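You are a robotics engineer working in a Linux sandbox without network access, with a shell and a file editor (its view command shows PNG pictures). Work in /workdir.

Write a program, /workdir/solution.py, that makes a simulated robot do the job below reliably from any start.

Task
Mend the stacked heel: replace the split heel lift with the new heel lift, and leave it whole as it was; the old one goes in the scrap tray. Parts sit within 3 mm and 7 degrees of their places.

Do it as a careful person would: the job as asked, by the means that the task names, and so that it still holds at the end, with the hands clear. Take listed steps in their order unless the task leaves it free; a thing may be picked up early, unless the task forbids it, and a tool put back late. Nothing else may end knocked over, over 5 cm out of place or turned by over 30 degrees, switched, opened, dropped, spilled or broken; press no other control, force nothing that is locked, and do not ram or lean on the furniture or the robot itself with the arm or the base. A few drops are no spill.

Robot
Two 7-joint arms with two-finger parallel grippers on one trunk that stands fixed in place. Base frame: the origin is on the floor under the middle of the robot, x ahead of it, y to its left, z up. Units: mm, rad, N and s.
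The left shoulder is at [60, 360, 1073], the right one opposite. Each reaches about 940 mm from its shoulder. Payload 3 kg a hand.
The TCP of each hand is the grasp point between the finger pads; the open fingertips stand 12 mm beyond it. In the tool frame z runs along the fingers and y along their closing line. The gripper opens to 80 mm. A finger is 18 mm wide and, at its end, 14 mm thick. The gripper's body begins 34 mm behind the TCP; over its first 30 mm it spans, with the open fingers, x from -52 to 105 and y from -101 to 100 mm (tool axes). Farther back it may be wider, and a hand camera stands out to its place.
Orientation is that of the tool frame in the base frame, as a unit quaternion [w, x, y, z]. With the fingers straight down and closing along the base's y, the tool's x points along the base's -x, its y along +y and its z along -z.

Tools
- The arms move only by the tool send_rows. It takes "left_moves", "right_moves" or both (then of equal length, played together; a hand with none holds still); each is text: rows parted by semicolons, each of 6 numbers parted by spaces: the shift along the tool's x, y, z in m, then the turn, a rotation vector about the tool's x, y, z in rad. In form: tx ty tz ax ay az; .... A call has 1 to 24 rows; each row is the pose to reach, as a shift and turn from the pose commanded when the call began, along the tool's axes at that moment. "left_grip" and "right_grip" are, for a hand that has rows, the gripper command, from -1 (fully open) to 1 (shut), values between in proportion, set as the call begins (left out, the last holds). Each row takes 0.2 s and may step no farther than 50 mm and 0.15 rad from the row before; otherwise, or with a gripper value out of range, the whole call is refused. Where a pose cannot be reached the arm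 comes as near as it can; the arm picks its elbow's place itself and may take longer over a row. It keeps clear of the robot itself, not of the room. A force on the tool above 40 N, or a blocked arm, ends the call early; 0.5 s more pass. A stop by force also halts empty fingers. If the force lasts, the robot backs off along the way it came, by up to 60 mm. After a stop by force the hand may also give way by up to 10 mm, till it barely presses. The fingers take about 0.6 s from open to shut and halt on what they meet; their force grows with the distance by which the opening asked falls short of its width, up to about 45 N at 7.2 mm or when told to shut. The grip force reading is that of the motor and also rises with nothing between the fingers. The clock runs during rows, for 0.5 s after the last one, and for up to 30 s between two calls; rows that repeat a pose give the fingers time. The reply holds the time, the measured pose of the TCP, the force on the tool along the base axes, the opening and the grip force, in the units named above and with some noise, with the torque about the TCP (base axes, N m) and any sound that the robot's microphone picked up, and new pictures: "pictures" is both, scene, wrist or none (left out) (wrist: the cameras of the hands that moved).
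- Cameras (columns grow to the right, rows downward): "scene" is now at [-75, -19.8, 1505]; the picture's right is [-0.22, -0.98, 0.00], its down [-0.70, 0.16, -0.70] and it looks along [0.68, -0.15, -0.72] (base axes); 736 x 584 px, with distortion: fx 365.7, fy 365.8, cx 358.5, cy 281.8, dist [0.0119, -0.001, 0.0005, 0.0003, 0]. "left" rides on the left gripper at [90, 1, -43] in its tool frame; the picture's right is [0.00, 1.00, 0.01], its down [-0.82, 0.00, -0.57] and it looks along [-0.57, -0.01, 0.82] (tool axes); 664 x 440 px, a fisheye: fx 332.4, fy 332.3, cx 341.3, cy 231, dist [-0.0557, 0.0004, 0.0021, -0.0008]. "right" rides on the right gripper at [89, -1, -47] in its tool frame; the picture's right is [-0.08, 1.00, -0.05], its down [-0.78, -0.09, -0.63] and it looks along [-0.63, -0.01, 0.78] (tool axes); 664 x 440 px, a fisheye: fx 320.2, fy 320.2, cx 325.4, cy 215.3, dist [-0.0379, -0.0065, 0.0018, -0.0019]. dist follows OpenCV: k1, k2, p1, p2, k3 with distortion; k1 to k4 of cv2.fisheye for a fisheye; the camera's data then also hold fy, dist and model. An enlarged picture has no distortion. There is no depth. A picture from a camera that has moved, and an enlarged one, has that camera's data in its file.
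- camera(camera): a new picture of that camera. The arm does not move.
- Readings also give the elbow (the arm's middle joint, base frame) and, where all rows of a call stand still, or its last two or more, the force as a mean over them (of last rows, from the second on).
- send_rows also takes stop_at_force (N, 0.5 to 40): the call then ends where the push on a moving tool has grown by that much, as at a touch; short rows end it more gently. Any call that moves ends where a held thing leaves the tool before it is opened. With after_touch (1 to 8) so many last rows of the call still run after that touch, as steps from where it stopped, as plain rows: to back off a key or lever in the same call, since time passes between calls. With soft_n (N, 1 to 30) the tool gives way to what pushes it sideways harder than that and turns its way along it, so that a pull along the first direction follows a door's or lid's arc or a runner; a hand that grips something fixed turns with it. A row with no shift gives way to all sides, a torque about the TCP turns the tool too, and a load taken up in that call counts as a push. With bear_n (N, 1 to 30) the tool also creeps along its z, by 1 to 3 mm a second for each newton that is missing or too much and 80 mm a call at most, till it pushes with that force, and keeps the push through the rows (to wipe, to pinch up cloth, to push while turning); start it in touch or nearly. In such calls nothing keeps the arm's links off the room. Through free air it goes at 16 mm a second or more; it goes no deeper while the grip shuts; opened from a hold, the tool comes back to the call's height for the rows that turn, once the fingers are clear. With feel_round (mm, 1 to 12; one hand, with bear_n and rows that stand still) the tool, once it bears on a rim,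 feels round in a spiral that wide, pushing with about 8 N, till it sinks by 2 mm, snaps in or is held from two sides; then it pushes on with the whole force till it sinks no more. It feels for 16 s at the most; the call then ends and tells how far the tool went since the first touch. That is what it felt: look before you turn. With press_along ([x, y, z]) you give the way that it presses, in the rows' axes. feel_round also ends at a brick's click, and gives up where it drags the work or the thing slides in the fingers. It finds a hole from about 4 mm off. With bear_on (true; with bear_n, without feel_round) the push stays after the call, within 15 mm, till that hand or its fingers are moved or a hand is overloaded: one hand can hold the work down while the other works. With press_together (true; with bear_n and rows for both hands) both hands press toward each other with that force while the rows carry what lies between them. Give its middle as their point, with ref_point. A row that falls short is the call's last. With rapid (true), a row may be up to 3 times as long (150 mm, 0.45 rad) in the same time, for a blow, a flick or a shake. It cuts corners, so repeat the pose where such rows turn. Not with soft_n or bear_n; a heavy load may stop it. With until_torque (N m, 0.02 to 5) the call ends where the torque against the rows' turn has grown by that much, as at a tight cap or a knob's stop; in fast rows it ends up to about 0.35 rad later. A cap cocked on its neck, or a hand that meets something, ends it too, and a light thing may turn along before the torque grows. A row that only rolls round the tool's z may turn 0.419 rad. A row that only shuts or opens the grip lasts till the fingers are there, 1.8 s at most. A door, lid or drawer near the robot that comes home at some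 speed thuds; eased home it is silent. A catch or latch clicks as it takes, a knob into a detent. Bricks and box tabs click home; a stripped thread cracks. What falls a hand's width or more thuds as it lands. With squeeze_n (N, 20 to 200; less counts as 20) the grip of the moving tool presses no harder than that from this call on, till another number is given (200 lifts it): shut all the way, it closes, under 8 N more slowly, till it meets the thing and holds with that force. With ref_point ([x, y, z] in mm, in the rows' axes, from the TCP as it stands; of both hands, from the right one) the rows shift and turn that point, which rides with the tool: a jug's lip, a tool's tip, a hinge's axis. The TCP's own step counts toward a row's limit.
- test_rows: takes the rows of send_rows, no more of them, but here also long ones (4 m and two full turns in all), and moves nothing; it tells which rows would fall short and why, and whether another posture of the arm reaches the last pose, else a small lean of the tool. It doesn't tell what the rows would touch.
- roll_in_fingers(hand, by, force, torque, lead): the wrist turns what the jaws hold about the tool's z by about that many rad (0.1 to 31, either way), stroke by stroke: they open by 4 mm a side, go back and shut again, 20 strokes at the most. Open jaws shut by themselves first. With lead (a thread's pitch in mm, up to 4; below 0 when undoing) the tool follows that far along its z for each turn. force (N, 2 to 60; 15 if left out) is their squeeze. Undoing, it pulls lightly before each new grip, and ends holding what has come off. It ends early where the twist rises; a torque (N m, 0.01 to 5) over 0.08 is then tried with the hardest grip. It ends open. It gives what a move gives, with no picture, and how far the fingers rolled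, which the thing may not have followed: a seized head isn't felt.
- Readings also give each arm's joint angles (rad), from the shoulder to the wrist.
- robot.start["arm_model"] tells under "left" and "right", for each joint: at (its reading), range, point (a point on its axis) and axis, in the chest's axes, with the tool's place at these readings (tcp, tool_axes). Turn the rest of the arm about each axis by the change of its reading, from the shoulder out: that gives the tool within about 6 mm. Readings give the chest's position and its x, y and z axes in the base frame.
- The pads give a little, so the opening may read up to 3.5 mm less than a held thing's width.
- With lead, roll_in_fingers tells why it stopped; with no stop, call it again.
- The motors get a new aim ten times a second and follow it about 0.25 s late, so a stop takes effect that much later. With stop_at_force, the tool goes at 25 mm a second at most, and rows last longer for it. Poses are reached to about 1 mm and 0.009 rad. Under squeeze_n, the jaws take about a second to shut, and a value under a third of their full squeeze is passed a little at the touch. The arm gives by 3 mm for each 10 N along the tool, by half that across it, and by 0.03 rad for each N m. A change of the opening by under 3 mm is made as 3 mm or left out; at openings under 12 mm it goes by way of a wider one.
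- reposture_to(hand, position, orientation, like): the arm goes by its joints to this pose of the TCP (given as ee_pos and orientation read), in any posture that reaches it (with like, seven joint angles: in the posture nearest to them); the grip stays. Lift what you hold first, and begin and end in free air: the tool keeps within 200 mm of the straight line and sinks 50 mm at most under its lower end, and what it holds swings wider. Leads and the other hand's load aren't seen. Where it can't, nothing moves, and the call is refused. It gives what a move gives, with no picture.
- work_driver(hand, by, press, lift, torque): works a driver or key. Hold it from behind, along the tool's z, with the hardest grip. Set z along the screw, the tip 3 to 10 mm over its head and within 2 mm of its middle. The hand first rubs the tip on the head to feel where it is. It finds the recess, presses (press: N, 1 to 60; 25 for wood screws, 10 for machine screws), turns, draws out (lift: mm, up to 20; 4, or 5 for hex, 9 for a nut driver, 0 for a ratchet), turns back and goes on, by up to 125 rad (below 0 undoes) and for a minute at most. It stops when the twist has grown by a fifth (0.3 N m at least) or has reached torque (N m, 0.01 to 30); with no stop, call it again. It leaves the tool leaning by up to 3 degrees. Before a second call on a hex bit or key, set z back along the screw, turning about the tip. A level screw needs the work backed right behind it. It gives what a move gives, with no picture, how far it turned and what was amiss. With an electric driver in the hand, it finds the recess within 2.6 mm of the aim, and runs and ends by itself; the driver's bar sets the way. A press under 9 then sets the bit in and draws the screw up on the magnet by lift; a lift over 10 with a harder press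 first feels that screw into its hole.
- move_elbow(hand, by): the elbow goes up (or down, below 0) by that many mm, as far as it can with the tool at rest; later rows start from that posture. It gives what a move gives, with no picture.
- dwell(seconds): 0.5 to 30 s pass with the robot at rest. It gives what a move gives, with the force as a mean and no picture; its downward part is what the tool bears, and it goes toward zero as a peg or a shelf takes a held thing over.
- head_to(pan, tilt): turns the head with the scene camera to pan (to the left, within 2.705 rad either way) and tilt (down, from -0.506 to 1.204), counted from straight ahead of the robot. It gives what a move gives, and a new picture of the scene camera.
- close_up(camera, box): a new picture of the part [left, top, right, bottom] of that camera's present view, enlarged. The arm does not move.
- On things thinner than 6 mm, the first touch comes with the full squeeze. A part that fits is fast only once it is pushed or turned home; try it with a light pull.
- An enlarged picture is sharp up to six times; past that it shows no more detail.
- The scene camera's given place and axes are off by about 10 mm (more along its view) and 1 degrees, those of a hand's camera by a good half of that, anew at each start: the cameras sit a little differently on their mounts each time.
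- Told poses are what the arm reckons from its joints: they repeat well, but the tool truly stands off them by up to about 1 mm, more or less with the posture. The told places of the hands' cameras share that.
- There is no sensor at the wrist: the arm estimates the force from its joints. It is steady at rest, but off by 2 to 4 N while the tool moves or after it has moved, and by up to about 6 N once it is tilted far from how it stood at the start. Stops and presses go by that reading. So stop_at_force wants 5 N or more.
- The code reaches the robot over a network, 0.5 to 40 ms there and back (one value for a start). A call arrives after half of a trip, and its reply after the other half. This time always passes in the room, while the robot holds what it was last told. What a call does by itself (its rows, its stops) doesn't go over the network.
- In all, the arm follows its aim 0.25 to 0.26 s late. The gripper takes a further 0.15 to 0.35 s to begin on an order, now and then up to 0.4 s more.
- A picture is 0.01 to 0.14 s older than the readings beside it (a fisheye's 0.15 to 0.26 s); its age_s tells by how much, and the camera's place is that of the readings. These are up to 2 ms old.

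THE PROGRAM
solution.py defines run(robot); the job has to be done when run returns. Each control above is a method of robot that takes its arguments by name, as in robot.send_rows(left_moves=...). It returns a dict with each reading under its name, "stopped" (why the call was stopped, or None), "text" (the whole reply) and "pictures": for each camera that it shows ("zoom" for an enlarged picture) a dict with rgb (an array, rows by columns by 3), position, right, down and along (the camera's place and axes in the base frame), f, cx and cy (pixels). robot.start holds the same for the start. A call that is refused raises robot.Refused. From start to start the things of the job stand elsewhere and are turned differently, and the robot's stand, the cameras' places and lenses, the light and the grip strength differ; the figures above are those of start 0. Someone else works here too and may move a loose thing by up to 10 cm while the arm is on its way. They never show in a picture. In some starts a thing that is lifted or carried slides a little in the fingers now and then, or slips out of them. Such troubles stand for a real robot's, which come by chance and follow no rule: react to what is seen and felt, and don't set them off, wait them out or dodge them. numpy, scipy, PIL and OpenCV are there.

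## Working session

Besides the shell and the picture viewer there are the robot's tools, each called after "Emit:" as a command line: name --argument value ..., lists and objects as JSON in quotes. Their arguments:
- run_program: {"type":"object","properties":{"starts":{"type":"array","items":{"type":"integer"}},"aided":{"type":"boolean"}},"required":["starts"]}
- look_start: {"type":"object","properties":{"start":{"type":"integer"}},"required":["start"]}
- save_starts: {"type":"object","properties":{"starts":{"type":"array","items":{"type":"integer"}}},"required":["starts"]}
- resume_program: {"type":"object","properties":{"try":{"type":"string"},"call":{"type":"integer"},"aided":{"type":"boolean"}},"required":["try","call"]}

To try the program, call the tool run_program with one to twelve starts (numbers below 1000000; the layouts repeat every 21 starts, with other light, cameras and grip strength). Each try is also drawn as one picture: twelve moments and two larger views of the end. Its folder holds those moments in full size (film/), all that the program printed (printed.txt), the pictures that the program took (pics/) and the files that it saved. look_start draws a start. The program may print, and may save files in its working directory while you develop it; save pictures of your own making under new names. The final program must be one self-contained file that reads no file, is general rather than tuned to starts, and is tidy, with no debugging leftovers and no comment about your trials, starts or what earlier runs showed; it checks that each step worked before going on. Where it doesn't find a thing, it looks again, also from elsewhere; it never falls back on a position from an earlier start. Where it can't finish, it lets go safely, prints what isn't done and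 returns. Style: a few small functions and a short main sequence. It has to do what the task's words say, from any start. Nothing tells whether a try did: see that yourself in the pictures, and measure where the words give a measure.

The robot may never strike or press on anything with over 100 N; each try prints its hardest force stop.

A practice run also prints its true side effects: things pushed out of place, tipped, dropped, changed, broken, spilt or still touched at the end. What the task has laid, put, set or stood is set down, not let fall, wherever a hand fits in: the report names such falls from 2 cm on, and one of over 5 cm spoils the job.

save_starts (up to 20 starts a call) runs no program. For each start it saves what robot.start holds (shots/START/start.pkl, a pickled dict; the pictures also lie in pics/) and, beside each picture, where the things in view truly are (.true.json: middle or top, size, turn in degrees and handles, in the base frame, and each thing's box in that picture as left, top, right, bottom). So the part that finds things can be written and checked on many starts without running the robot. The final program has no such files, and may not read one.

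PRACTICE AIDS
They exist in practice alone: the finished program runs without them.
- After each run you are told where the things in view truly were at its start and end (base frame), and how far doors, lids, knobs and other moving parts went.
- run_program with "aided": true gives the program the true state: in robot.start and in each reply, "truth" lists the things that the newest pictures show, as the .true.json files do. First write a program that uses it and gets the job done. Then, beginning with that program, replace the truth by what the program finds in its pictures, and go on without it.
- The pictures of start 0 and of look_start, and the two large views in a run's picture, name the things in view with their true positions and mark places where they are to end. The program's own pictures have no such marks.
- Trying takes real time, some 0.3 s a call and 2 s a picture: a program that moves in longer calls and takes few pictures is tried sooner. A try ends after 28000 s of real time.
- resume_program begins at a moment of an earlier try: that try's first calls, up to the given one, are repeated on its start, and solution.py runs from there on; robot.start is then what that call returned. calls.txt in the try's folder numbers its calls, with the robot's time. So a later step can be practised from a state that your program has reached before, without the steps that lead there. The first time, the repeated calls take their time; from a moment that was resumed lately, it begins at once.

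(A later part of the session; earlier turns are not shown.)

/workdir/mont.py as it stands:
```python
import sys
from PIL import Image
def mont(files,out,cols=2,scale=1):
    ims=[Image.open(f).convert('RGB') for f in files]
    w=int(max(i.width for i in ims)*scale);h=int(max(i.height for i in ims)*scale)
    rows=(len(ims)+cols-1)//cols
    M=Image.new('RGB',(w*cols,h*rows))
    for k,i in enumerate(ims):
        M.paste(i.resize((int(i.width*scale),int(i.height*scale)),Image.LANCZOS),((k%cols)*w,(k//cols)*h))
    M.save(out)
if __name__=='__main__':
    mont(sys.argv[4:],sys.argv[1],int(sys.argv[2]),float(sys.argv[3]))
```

View /workdir/v/a.png

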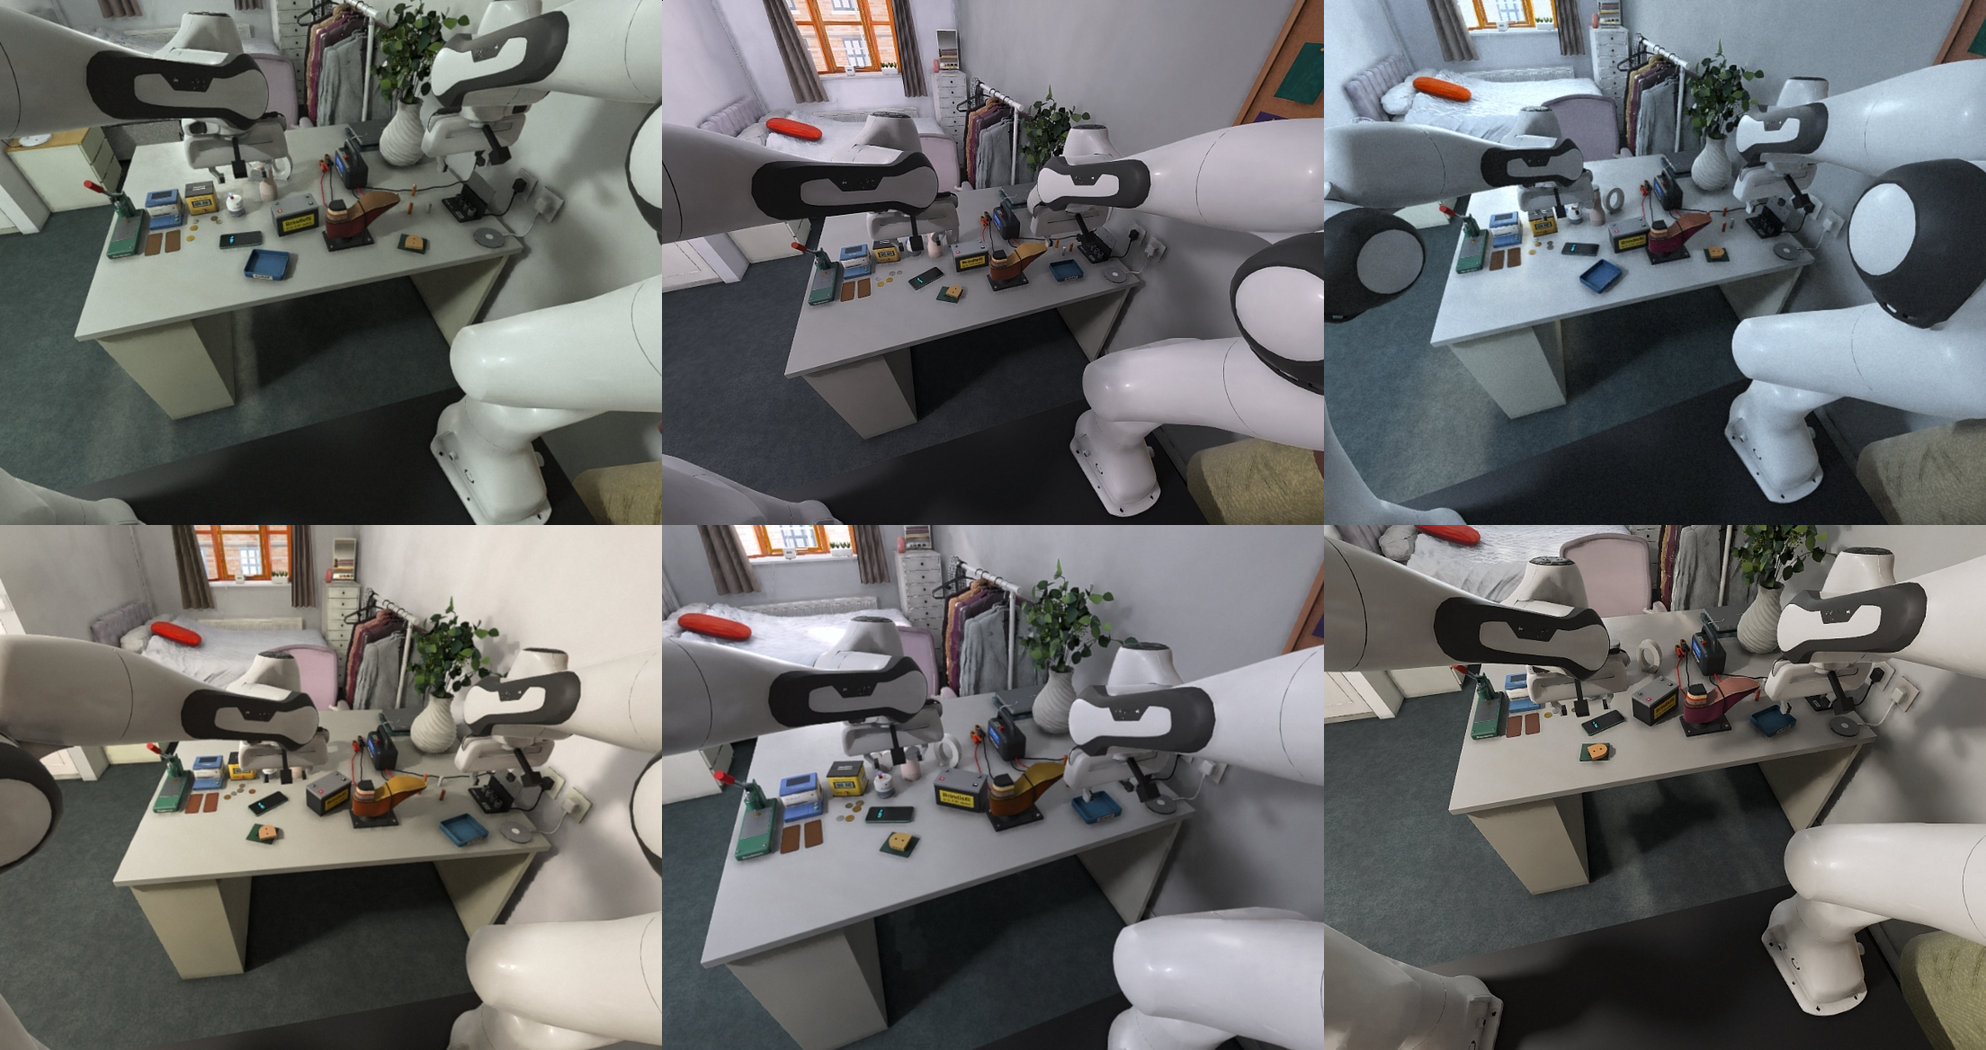

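View /workdir/v/b.png

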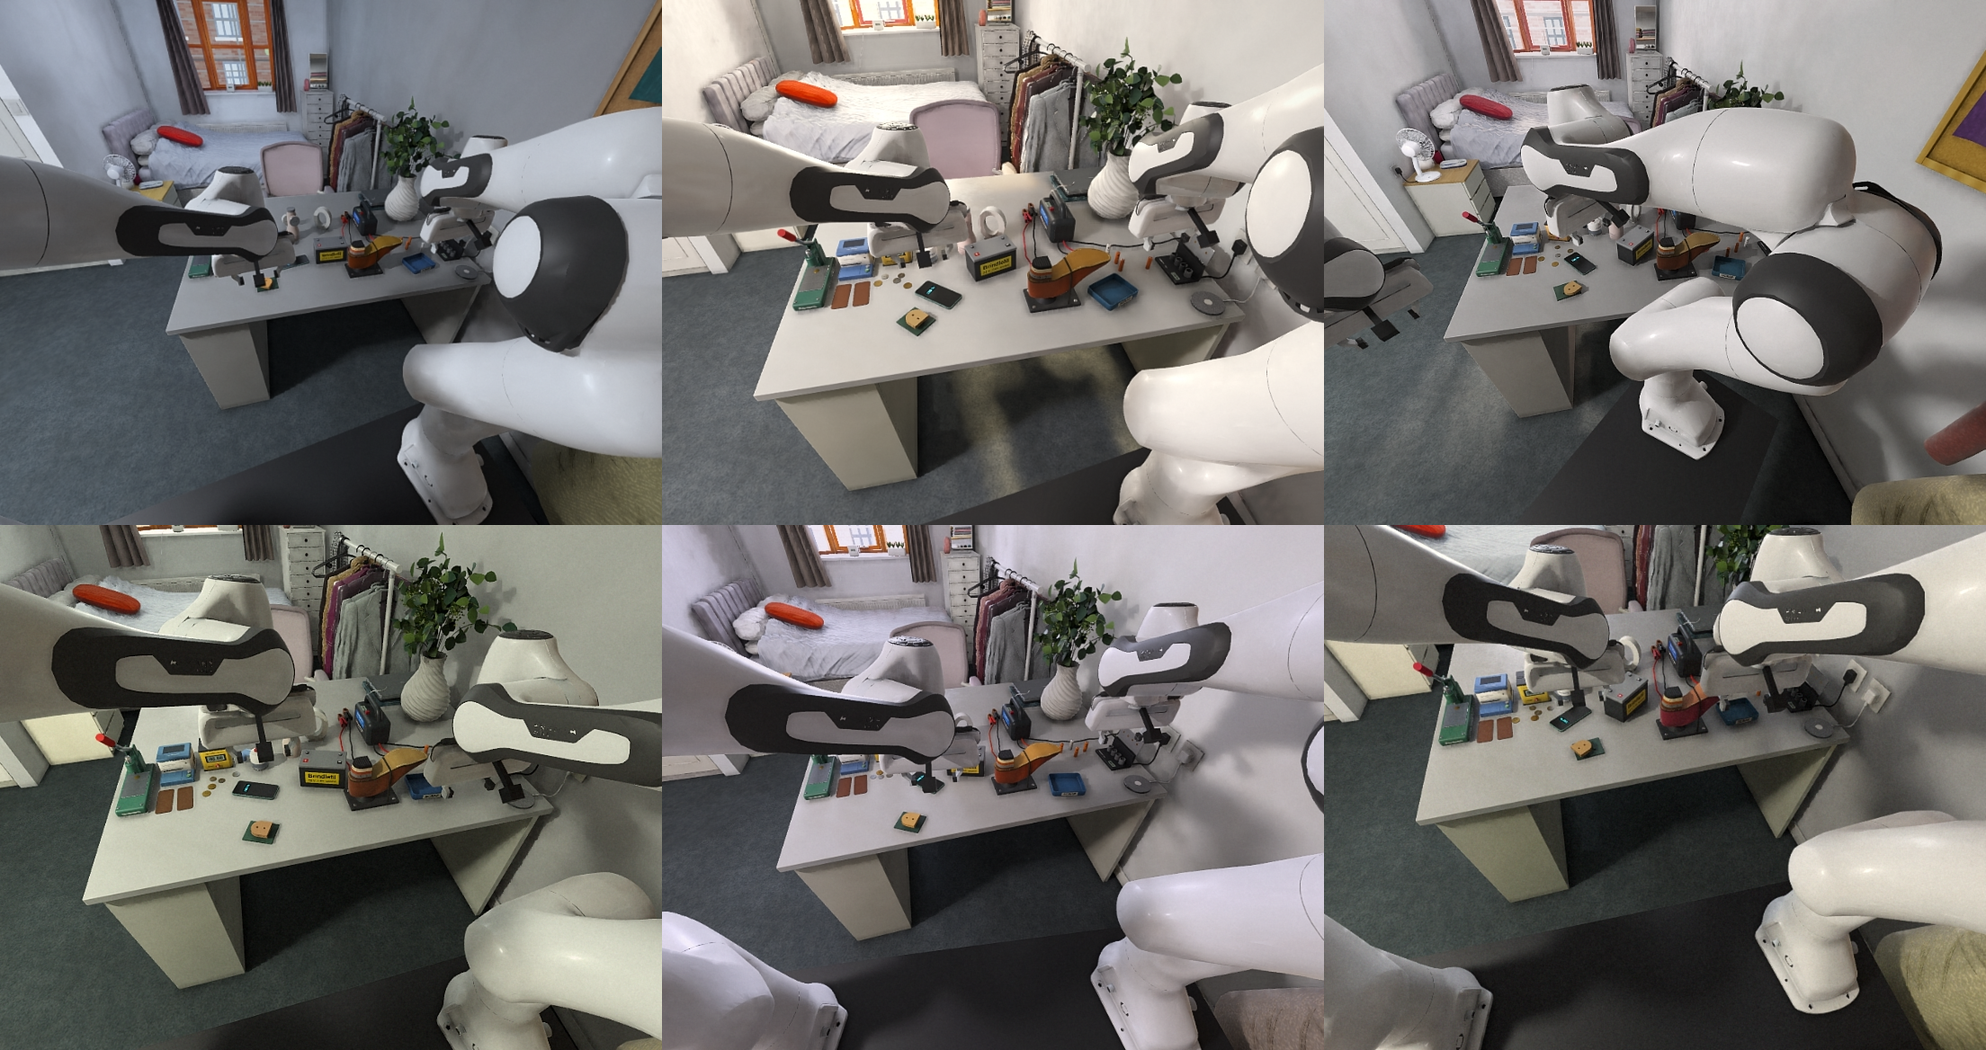

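View /workdir/v/c.png

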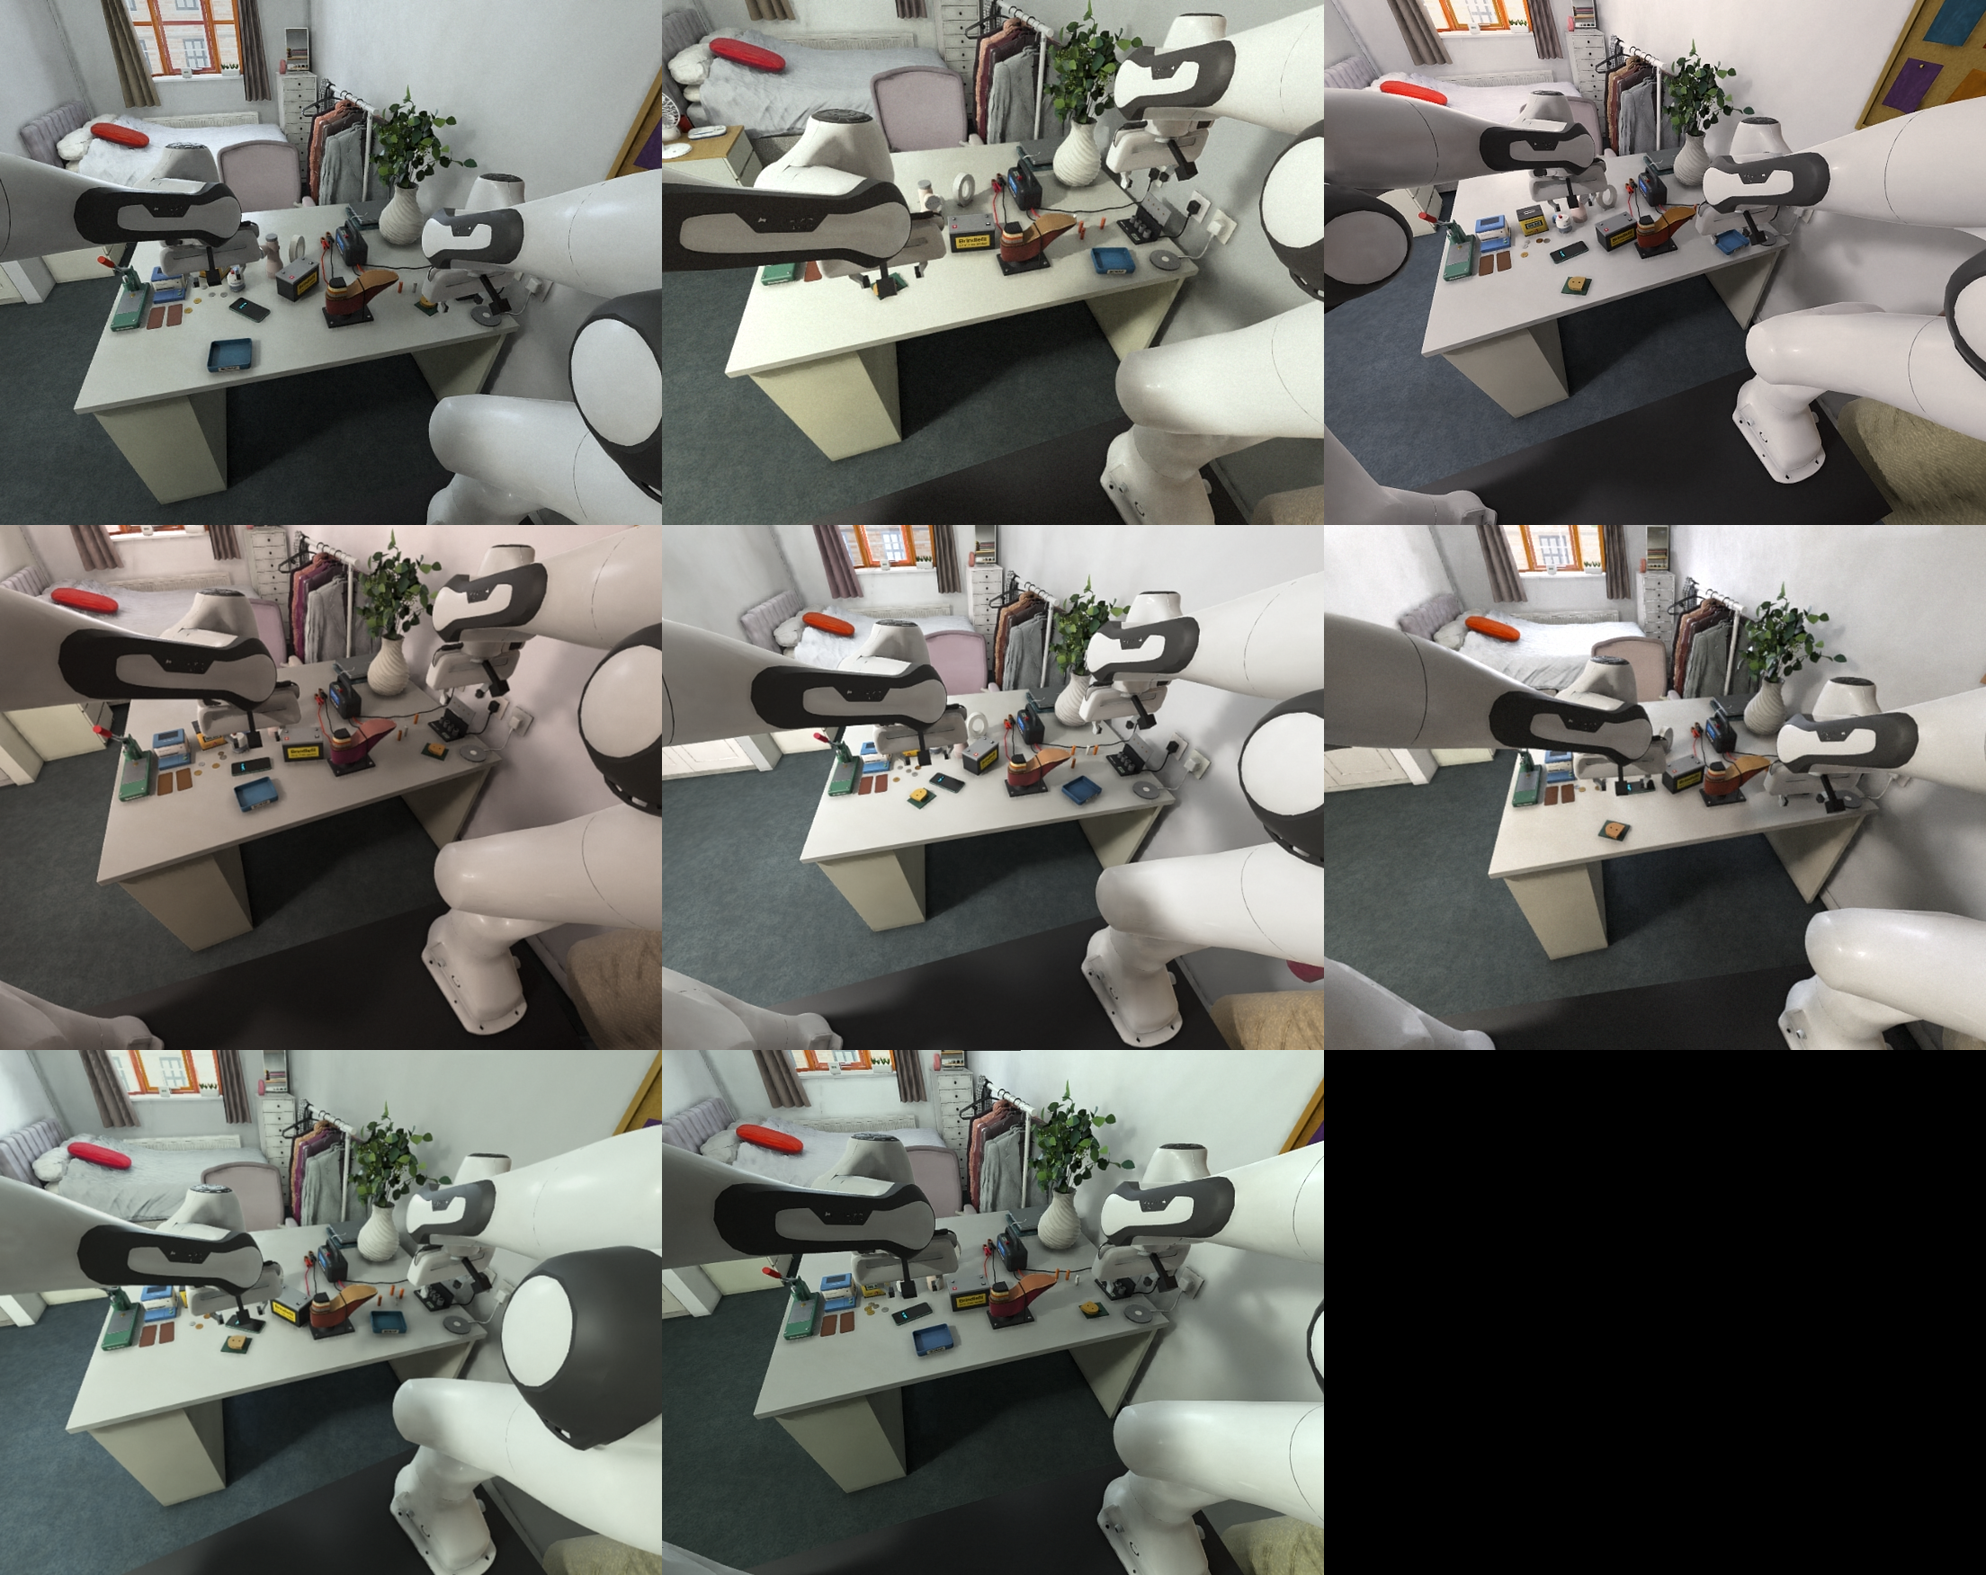

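```bash
cd /workdir; cat > lib0.py <<'E'
import numpy as np, cv2, pickle
from scipy.spatial.transform import Rotation as Rot
def rot_of(q): return Rot.from_quat([q[1],q[2],q[3],q[0]]).as_matrix()
def quat_of(R):
    x,y,z,w=Rot.from_matrix(R).as_quat(); return [float(w),float(x),float(y),float(z)]
def down(yaw,pitch=0):
    return Rot.from_euler('z',yaw).as_matrix()@np.diag([-1.,1,-1])@Rot.from_euler('y',pitch).as_matrix()
class Arm:
    def __init__(s,robot,side):
        s.robot,s.side=robot,side
        s.last=robot.start
        s.p=np.array(robot.start[side+'_ee_pos'],float); s.R=rot_of(robot.start[side+'_orientation'])
    def rows(s,p,R,step=40,hold=0,rstep=0.13):
        d=s.R.T@(np.array(p,float)-s.p); w=Rot.from_matrix(s.R.T@R).as_rotvec()
        n=int(max(1,np.ceil(np.linalg.norm(d)/step),np.ceil(np.linalg.norm(w)/rstep)))
        return d,w,n
    def move(s,p,R=None,step=40,hold=0,grip=None,**kw):
        R=s.R if R is None else R
        while True:
            d,w,n=s.rows(p,R,step)
            m=min(n,24-hold)
            fr=[k/n for k in range(1,m+1)]+([1]*hold if m==n else [])
            txt=';'.join(' '.join('%.5f'%v for v in [*(d*f/1000),*(w*f)]) for f in fr)
            a={s.side+'_moves':txt,**kw}
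            if grip is not None: a[s.side+'_grip']=grip
            r=s.robot.send_rows(**a); s.last=r
            s.p=s.p+s.R@d*fr[-1]; s.R=s.R@Rot.from_rotvec(w*fr[-1]).as_matrix()
            if r['stopped']:
                print('STOP',r['stopped']); s.p=s.pos; s.R=s.rot; return r
            if m==n: return r
    @property
    def pos(s): return np.array(s.last[s.side+'_ee_pos'],float)
    @property
    def rot(s): return rot_of(s.last[s.side+'_orientation'])
    def show(s,tag=''):
        r=s.last;k=s.side
        print(tag,'t',r['t'],'cmd',s.p.round(1),'at',r[k+'_ee_pos'],'F',r[k+'_force'],'M',r[k+'_moment'],'w',r[k+'_grip_width'],'gf',r[k+'_grip_force'],'rerr',np.degrees(Rot.from_matrix(s.R.T@s.rot).as_rotvec()).round(2))
def project(pic,P):
    P=np.atleast_2d(P).astype(float)-pic['position']
    c=P@np.array([pic['right'],pic['down'],pic['along']]).T
    d=pic.get('dist'); 
    if pic.get('model')=='fisheye':
        r=np.hypot(c[:,0],c[:,1])+1e-9; t=np.arctan2(r,c[:,2])
        k=t*(1+d[0]*t**2+d[1]*t**4+d[2]*t**6+d[3]*t**8)/r
        x,y=c[:,0]*k,c[:,1]*k
    else:
        x,y=c[:,0]/c[:,2],c[:,1]/c[:,2]
        if d is not None:
            r2=x*x+y*y;k=1+d[0]*r2+d[1]*r2**2+d[4]*r2**3
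            x,y=x*k+2*d[2]*x*y+d[3]*(r2+2*x*x),y*k+d[2]*(r2+2*y*y)+2*d[3]*x*y
    return np.c_[pic['f']*x+pic['cx'],pic.get('fy',pic['f'])*y+pic['cy']]
def zoom(robot,cam,P,rad):
    pic=robot.camera(camera=cam)['pictures'][cam]
    u=project(pic,P)[0]; h=rad*pic['f']/np.linalg.norm(np.array(P)-pic['position'])
    z=robot.close_up(camera=cam,box=[int(u[0]-h),int(u[1]-h),int(u[0]+h),int(u[1]+h)])
    return pic,z
def thing(r,name):
    return [t for t in r['truth'] if t['name']==name]
E
cat lib0.py > solution.py; cat >> solution.py <<'E'
def run(robot):
    print(robot.start['truth'])
    tr=robot.start['truth']
    tip=np.array(thing(robot.start,'rubber heel tip')[0]['centre']); new=np.array(thing(robot.start,'new heel lift')[0]['centre'])
    out=[]
    for cam in ['scene','left','right']:
        pic,z=zoom(robot,cam,tip-[0,0,20],70); out.append((pic,z['pictures']))
        print(z['text']); print({k:(v if k!='rgb' else v.shape) for k,v in z['pictures']['zoom'].items()})
    R=Arm(robot,'right');L=Arm(robot,'left')
    L.move([450,250,1100]); L.show()
    for off,yaw,pitch in [((0,0,100),0,0),((0,0,40),0,0),((-70,0,20),0,0),((0,0,60),1.57,0),((0,0,60),-1.57,0)]:
        R.move(tip+[0,0,100]);R.move(tip+[0,0,100],down(yaw,pitch))
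        R.move(tip+off,down(yaw,pitch),hold=2); R.show(); print(R.last['text'])
        pic,z=zoom(robot,'right',tip-[0,0,20],50); out.append((pic,z['pictures']))
    R.move(tip+[0,0,120],down(0)); R.move([new[0],new[1],tip[2]+120]);R.move(new+[0,0,100],hold=2)
    pic,z=zoom(robot,'right',new,60); out.append((pic,z['pictures']))
    pickle.dump(out,open('out.pkl','wb'))
E
```

```text
(no output)
```

Emit:
run_program --starts '[0]' --aided true

```text
start 0: the program ran to its end; ended at 33 s after 38 calls; force stops 0; side effects: none; picture: runs/002_start0/film.png
truly, at the start (base frame, mm): heel lift middle [723.0, -245.0, 828.0], turned -90.0 degrees; new heel lift middle [635.0, -494.0, 737.0], turned 154.0 degrees; heel lift middle [723.0, -247.0, 848.0], turned -90.0 degrees; heel lift middle [723.0, -248.0, 858.0], turned -90.0 degrees; rubber heel tip middle [723.0, -249.0, 868.0], turned -90.0 degrees; split heel lift middle [723.0, -246.0, 838.0], turned -90.0 degrees; heel scrap top [657.0, -7.0, 722.0], turned -113.0 degrees; scrap tray middle [657.0, -7.0, 731.0], turned -113.0 degrees; lift rest middle [642.0, -494.0, 725.0], turned -124.0 degrees
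truly, at the end (base frame, mm): heel lift middle [723.0, -245.0, 828.0], turned -90.0 degrees; new heel lift middle [635.0, -494.0, 737.0], turned 154.0 degrees; heel lift middle [723.0, -247.0, 848.0], turned -90.0 degrees; heel lift middle [723.0, -248.0, 858.0], turned -90.0 degrees; rubber heel tip middle [723.0, -249.0, 868.0], turned -90.0 degrees; split heel lift middle [723.0, -246.0, 838.0], turned -90.0 degrees; heel scrap top [657.0, -7.0, 722.0], turned -113.0 degrees; lift rest middle [642.0, -494.0, 725.0], turned -124.0 degrees; rechargeable cell middle [798.0, -552.0, 743.0], turned -83.0 degrees; rechargeable cell middle [785.0, -619.0, 743.0], turned -76.0 degrees; rechargeable cell middle [865.0, -522.0, 743.0], turned -69.0 degrees; charging pad middle [605.0, -756.0, 722.0], turned -180.0 degrees; rechargeable cell middle [900.0, -612.0, 743.0], turned -134.0 degrees; cell charger middle [770.0, -745.0, 751.0], turned -180.0 degrees; cell charger lid middle [770.0, -795.0, 814.0], turned to 97.7 degrees (shut 0.0, open 105.0); red lead middle [923.0, -348.0, 721.0]
truly, parts that move: battery charger switch slides from 0 (shut) to 14 (open) mm: 0 at the start, 0 to 0 on the way, 0 at the end; cell charger lid turns from 0 (shut) to 105 (open) degrees: 97.7 at the start, 97.7 to 97.7 on the way, 97.7 at the end
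[0.0, 0.0, 1.0, 0.0]
right_force: [-1.0, -0.2, 0.8]
right_mean force: [-1.16, -0.03, 0.44]
right_moment: [0.05, -0.08, -0.07]
right_grip_width: 80.0
right_grip_force: 0.0
right_joint angles: [0.028, 0.412, 0.162, 2.016, -0.098, 0.721, 0.251]
right_elbow: [260.9, -341.1, 1329.9]
right joints allow a turn about the tool's z of: [2.443, -4.363]
chest position: [0.1, 0.2, 1073.0]
chest axes: [[1.0, 0.0, 0.0], [0.0, 1.0, 0.0], [0.0, 0.0, 1.0]]
head pan, tilt: [-0.22, 0.801]
 t 18.0 cmd [ 723. -249.  928.] at [723.2, -248.9, 928.7] F [-0.8, 0.1, 0.0] M [-0.09, -0.01, 0.04] w 80.0 gf 0.1 rerr [0.   0.16 0.12]
t: 18.0
left_ee_pos: [450.4, 249.7, 1100.1]
left_orientation: [0.0, -0.003, 1.0, 0.0]
left_force: [-1.3, 0.6, -0.7]
left_mean force: [-0.49, 0.55, -0.52]
left_moment: [-0.04, 0.16, -0.07]
left_grip_width: 80.0
left_grip_force: 0.1
left_joint angles: [0.332, -0.459, -0.051, 2.461, -0.024, 1.14, 0.302]
left_elbow: [-0.9, 386.1, 1393.1]
right_ee_pos: [723.2, -248.9, 928.7]
right_orientation: [-0.001, -0.706, 0.708, -0.001]
right_force: [-0.8, 0.1, 0.0]
right_mean force: [-1.06, 0.13, -0.18]
right_moment: [-0.09, -0.01, 0.04]
right_grip_width: 80.0
right_grip_force: 0.1
right_joint angles: [-0.161, 0.56, 0.379, 1.696, -0.25, 0.934, -1.253]
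right_elbow: [295.0, -366.9, 1299.9]
right joints allow a turn about the tool's z of: [4.014, -2.618]
chest position: [0.1, 0.2, 1073.0]
chest axes: [[1.0, 0.0, 0.0], [0.0, 1.0, 0.0], [0.0, 0.0, 1.0]]
head pan, tilt: [-0.22, 0.801]
 t 26.0 cmd [ 723. -249.  928.] at [723.3, -248.9, 927.8] F [-1.9, -0.8, 0.1] M [0.03, -0.06, -0.11] w 80.0 gf 0.1 rerr [-0.24 -0.08  0.05]
t: 26.0
left_ee_pos: [450.6, 249.7, 1100.2]
left_orientation: [0.0, -0.003, 1.0, 0.0]
left_force: [0.9, 1.7, 0.5]
left_mean force: [0.62, 1.28, 0.5]
left_moment: [-0.23, 0.31, -0.03]
left_grip_width: 80.0
left_grip_force: 0.1
left_joint angles: [0.332, -0.459, -0.051, 2.461, -0.024, 1.14, 0.302]
left_elbow: [-1.1, 385.1, 1393.0]
right_ee_pos: [723.3, -248.9, 927.8]
right_orientation: [0.002, 0.707, 0.707, 0.001]
right_force: [-1.9, -0.8, 0.1]
right_mean force: [-1.31, -0.36, -0.26]
right_moment: [0.03, -0.06, -0.11]
right_grip_width: 80.0
right_grip_force: 0.1
right_joint angles: [0.23, 0.527, -0.073, 1.705, 0.044, 0.908, 1.71]
right_elbow: [285.1, -313.1, 1305.0]
right joints allow a turn about the tool's z of: [0.873, -5.76]
chest position: [0.2, 0.2, 1073.0]
chest axes: [[1.0, 0.0, -0.0001], [0.0, 1.0, 0.0], [0.0001, 0.0, 1.0]]
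head pan, tilt: [-0.22, 0.801]
```

```bash
cd /workdir; ls runs/002_start0 runs/002_start0/*/; grep -A0 "rgb" runs/002_start0/printed.txt; sed -n 2,4p runs/002_start0/printed.txt; head -20 runs/002_start0/calls.txt | cut -c1-200
```

```text
runs/002_start0:
calls.txt
film
film.png
out.pkl
pics
printed.txt
solution.py

runs/002_start0/film/:
00_0s.png
01_0s.png
02_0s.png
03_5s.png
04_11s.png
05_11s.png
06_17s.png
07_17s.png
08_24s.png
09_29s.png
10_29s.png
11_33s.png

runs/002_start0/pics/:
000_left.json
000_left.png
000_right.json
000_right.png
000_scene.json
000_scene.png
001_scene.json
001_scene.png
002_zoom.json
002_zoom.png
003_left.json
003_left.png
004_zoom.json
004_zoom.png
005_right.json
005_right.png
006_zoom.json
006_zoom.png
012_right.json
012_right.png
013_zoom.json
013_zoom.png
017_right.json
017_right.png
018_zoom.json
018_zoom.png
023_right.json
023_right.png
024_zoom.json
024_zoom.png
029_right.json
029_right.png
030_zoom.json
030_zoom.png
036_right.json
036_right.png
037_zoom.json
037_zoom.png
042_right.json
042_right.png
043_zoom.json
043_zoom.png
{'position': array([ -75. ,  -19.8, 1505. ]), 'right': array([-0.2177, -0.976 ,  0.    ]), 'down': array([-0.7006,  0.1563, -0.6963]), 'along': array([ 0.6795, -0.1516, -0.7178]), 'f': 4351.0, 'cx': 165.6, 'cy': 865.2, 'age_s': 0.032, 'rgb': (582, 736, 3)}
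--
{'position': array([ 482.4,    7. , 1152.5]), 'right': array([-0.0021,  1.    , -0.0073]), 'down': array([0.8248, 0.0058, 0.5654]), 'along': array([ 0.5654, -0.0049, -0.8248]), 'f': 1358.5, 'cx': 1276.9, 'cy': 234.1, 'age_s': 0.207, 'rgb': (664, 664, 3)}
--
{'position': array([ 394.4, -463.9, 1162.9]), 'right': array([0.0789, 0.9958, 0.0459]), 'down': array([ 0.7769, -0.0904,  0.6232]), 'along': array([ 0.6247, -0.0136, -0.7808]), 'f': 1760.9, 'cx': -587.9, 'cy': 165.8, 'age_s': 0.209, 'rgb': (664, 664, 3)}
11.90 times; it has an f, cx and cy of its own
{'position': array([ -75. ,  -19.8, 1505. ]), 'right': array([-0.2177, -0.976 ,  0.    ]), 'down': array([-0.7006,  0.1563, -0.6963]), 'along': array([ 0.6795, -0.1516, -0.7178]), 'f': 4351.0, 'cx': 165.6, 'cy': 865.2, 'age_s': 0.032, 'rgb': (582, 736, 3)}
4.09 times; it has an f, cx and cy of its own
1 0.1 s camera
2 0.1 s close_up
3 0.1 s camera
4 0.2 s close_up
5 0.2 s camera
6 0.2 s close_up
7 2.2 s send_rows
8 4.5 s send_rows
9 5.2 s send_rows
10 6.4 s send_rows
11 6.4 s camera
12 6.4 s close_up
13 7.2 s send_rows
14 7.9 s send_rows
15 9.2 s send_rows
16 9.2 s camera
17 9.3 s close_up
18 10.2 s send_rows
19 10.9 s send_rows
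20 12.5 s send_rows
```

View /workdir/runs/002_start0/film.png

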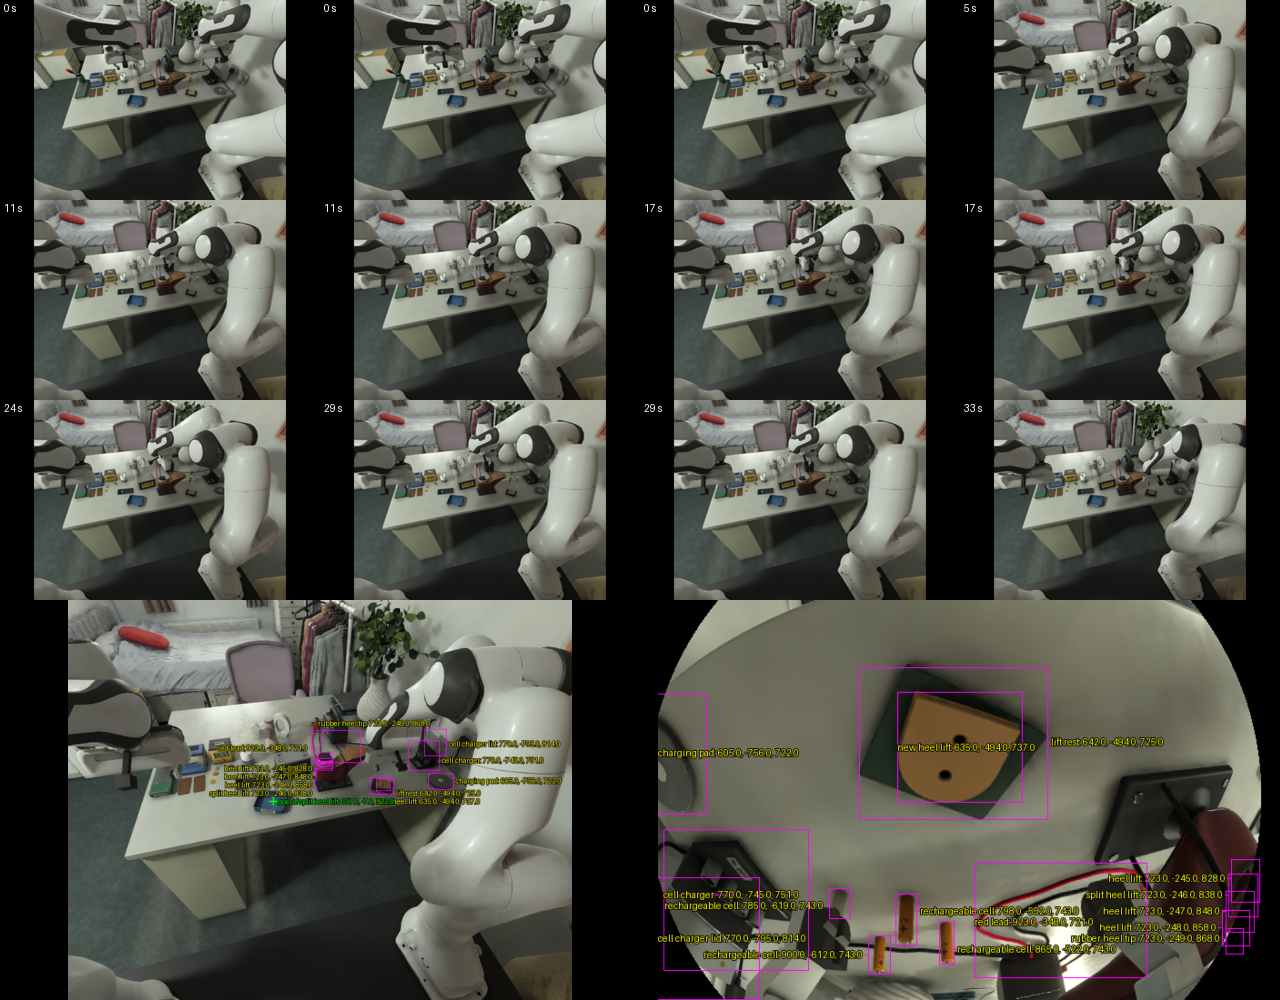

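```bash
cd /workdir; python3 mont.py v/a.png 3 0.9 runs/002_start0/pics/*zoom.png
```

```text
(no output)
```

View /workdir/v/a.png

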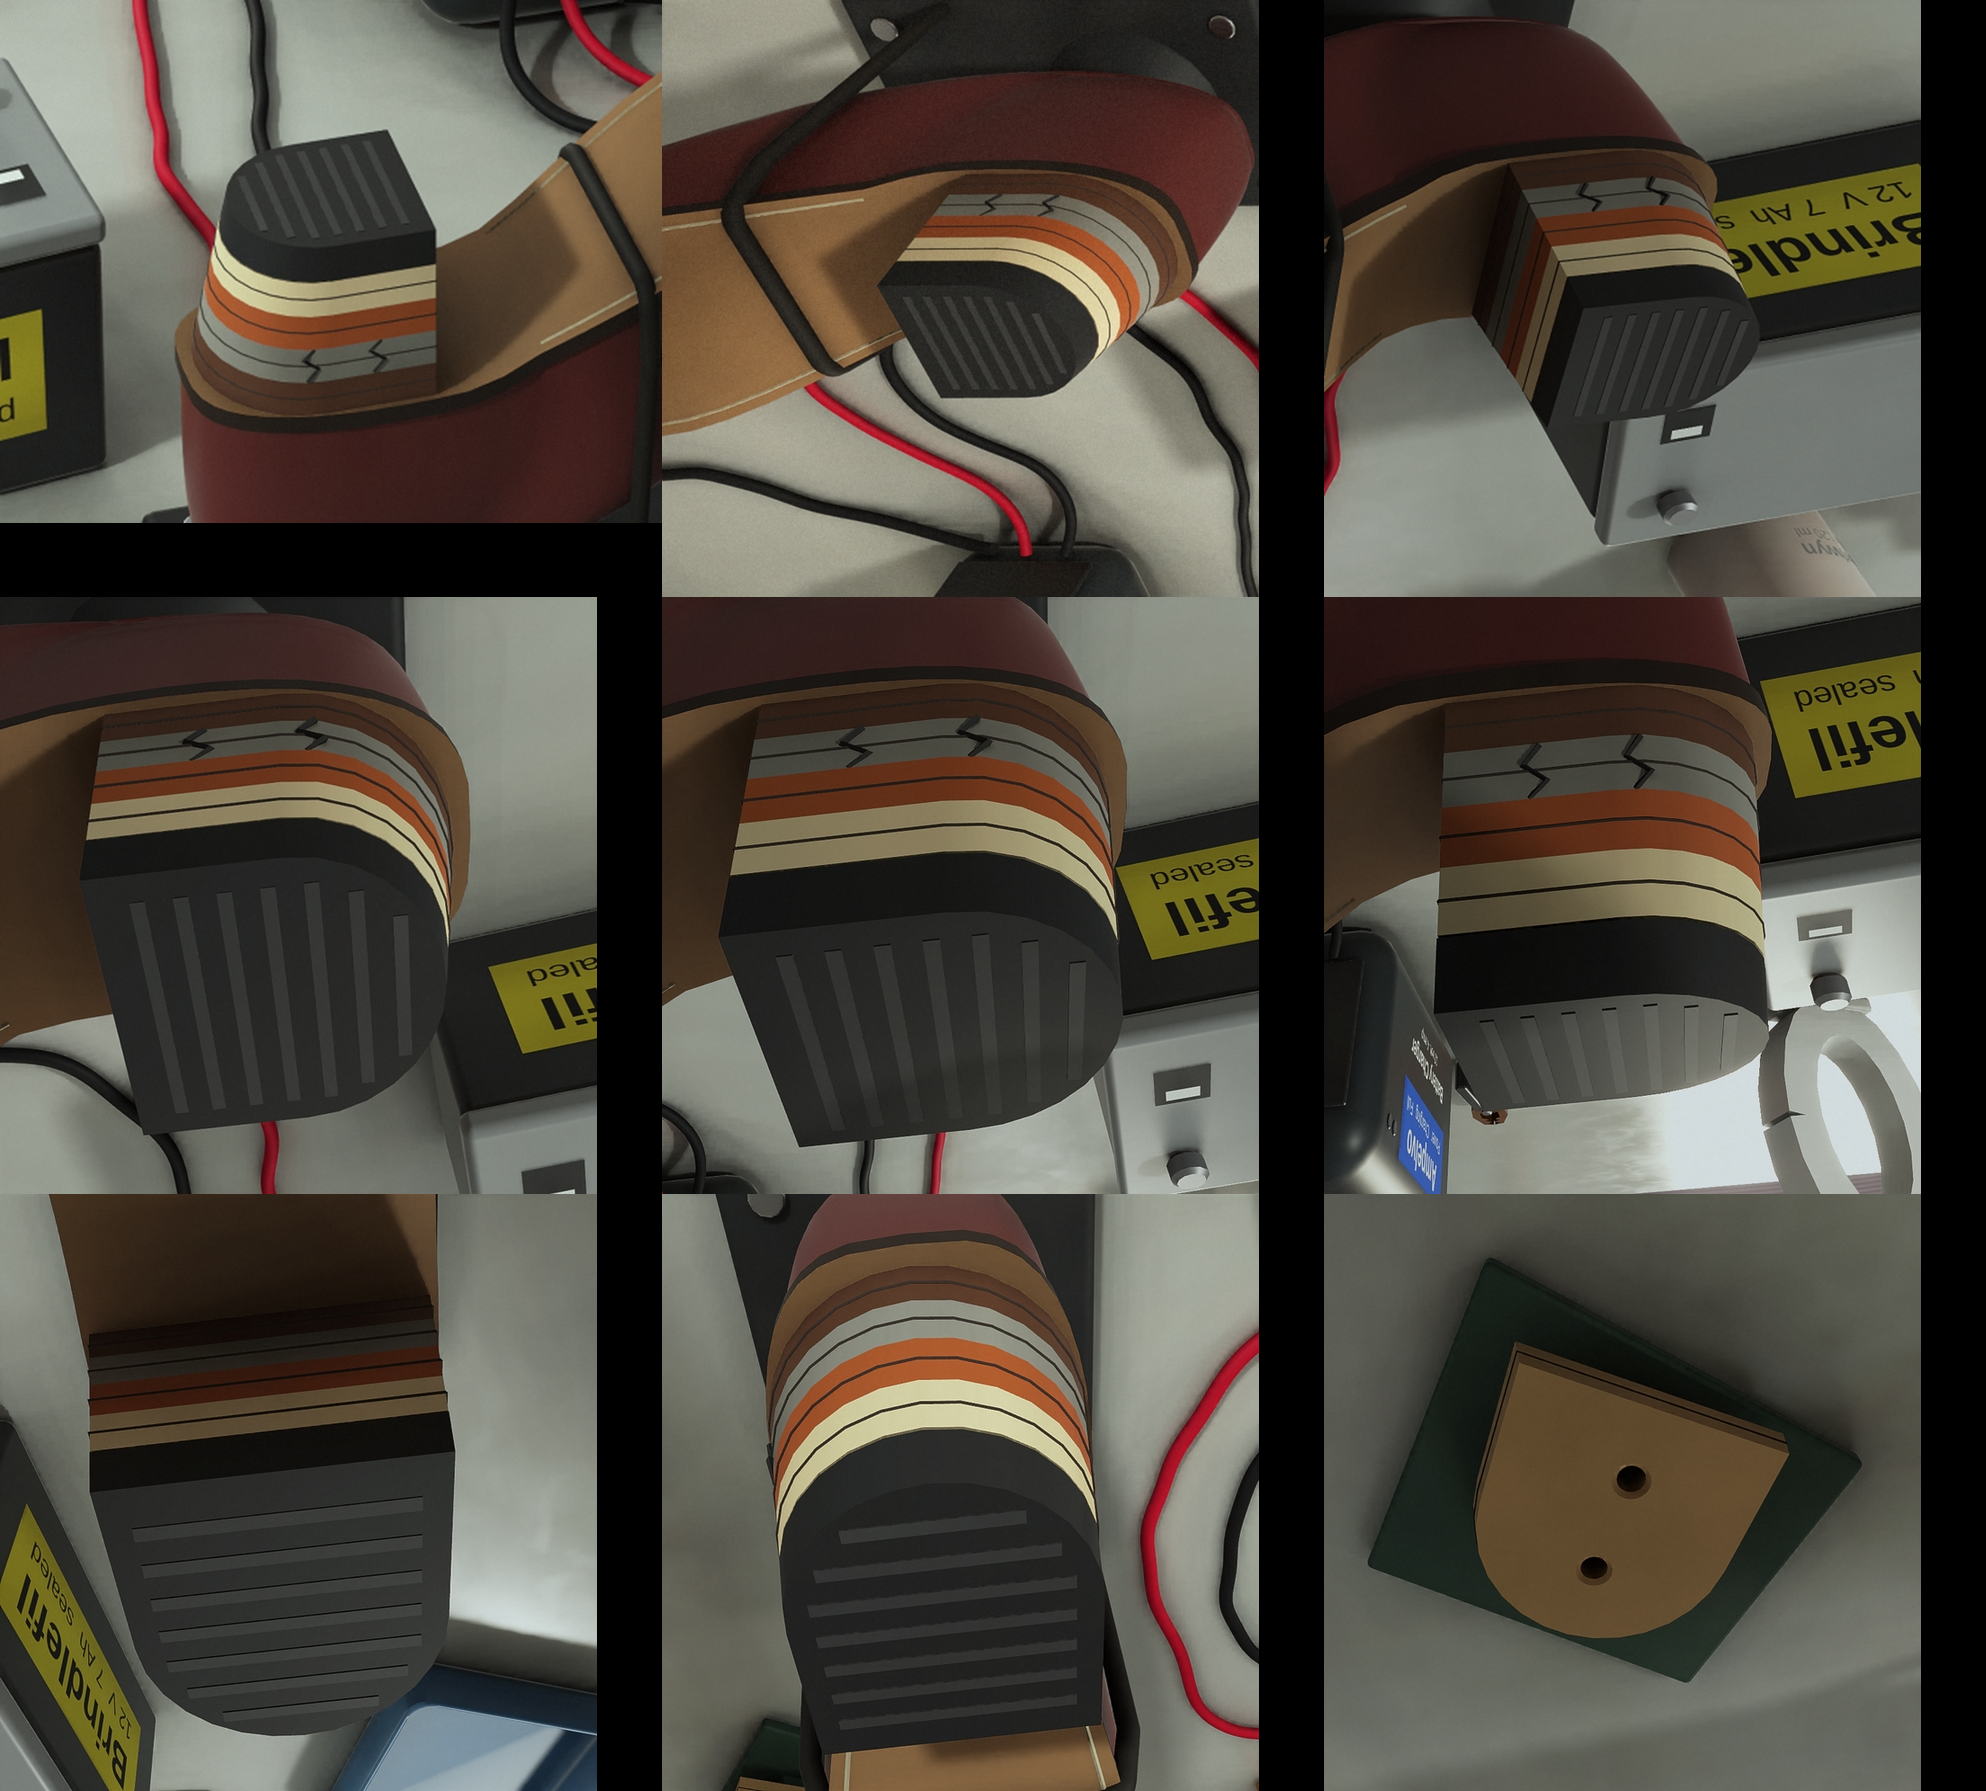

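```bash
cd /workdir; cat lib0.py > solution.py; cat >> solution.py <<'E'
def tr(r):
    for t in r.get('truth',[]):
        if 'heel' in t['name'] and 'centre' in t: print('    ',t['name'],t['centre'],t['yaw'],t['tilt'],t['size'])
def run(robot):
    tip=np.array(thing(robot.start,'rubber heel tip')[0]['centre']); new=np.array(thing(robot.start,'new heel lift')[0]['centre'])
    R=Arm(robot,'right');L=Arm(robot,'left')
    L.move([450,250,1100]); L.show()
    O=down(-np.pi/2)
    R.move(tip+[0,0,100],O,grip=-1)
    parks=[(580,-130),(580,-230),(580,-330)]
    for k in range(3):
        c=tip+[0,0,-10*k]
        g=c+[0,-4,-5+1.5+12]
        R.move(g+[0,0,60]); R.move(g,hold=2,step=20); R.show('at')
        zoom(robot,'right',c,50)
        R.move(g,hold=4,grip=1); R.show('grip')
        pic,z=zoom(robot,'right',c,50); tr(z)
        for dz in [1,2,3,4,6,8,11,15,20,30]:
            R.move(g+[0,0,dz],hold=2); R.show('up')
        R.move(g+[0,0,60],hold=2)
        pic,z=zoom(robot,'right',c+[0,0,60],50); tr(z)
        pic,z=zoom(robot,'right',c,50)
        zoom(robot,'scene',c+[0,0,20],70)
        R.move([*parks[k],930]); R.move([*parks[k],745]); R.move([*parks[k],725],stop_at_force=6); R.show('down')
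        R.move(R.p,grip=-1,hold=3); R.move([*parks[k],830],hold=2)
        pic,z=zoom(robot,'right',[*parks[k],728],50); tr(z)
        R.move([*parks[k],930]);R.move(tip+[0,0,60],hold=2)
        pic,z=zoom(robot,'right',c,50); tr(z)
E
```

```text
(no output)
```

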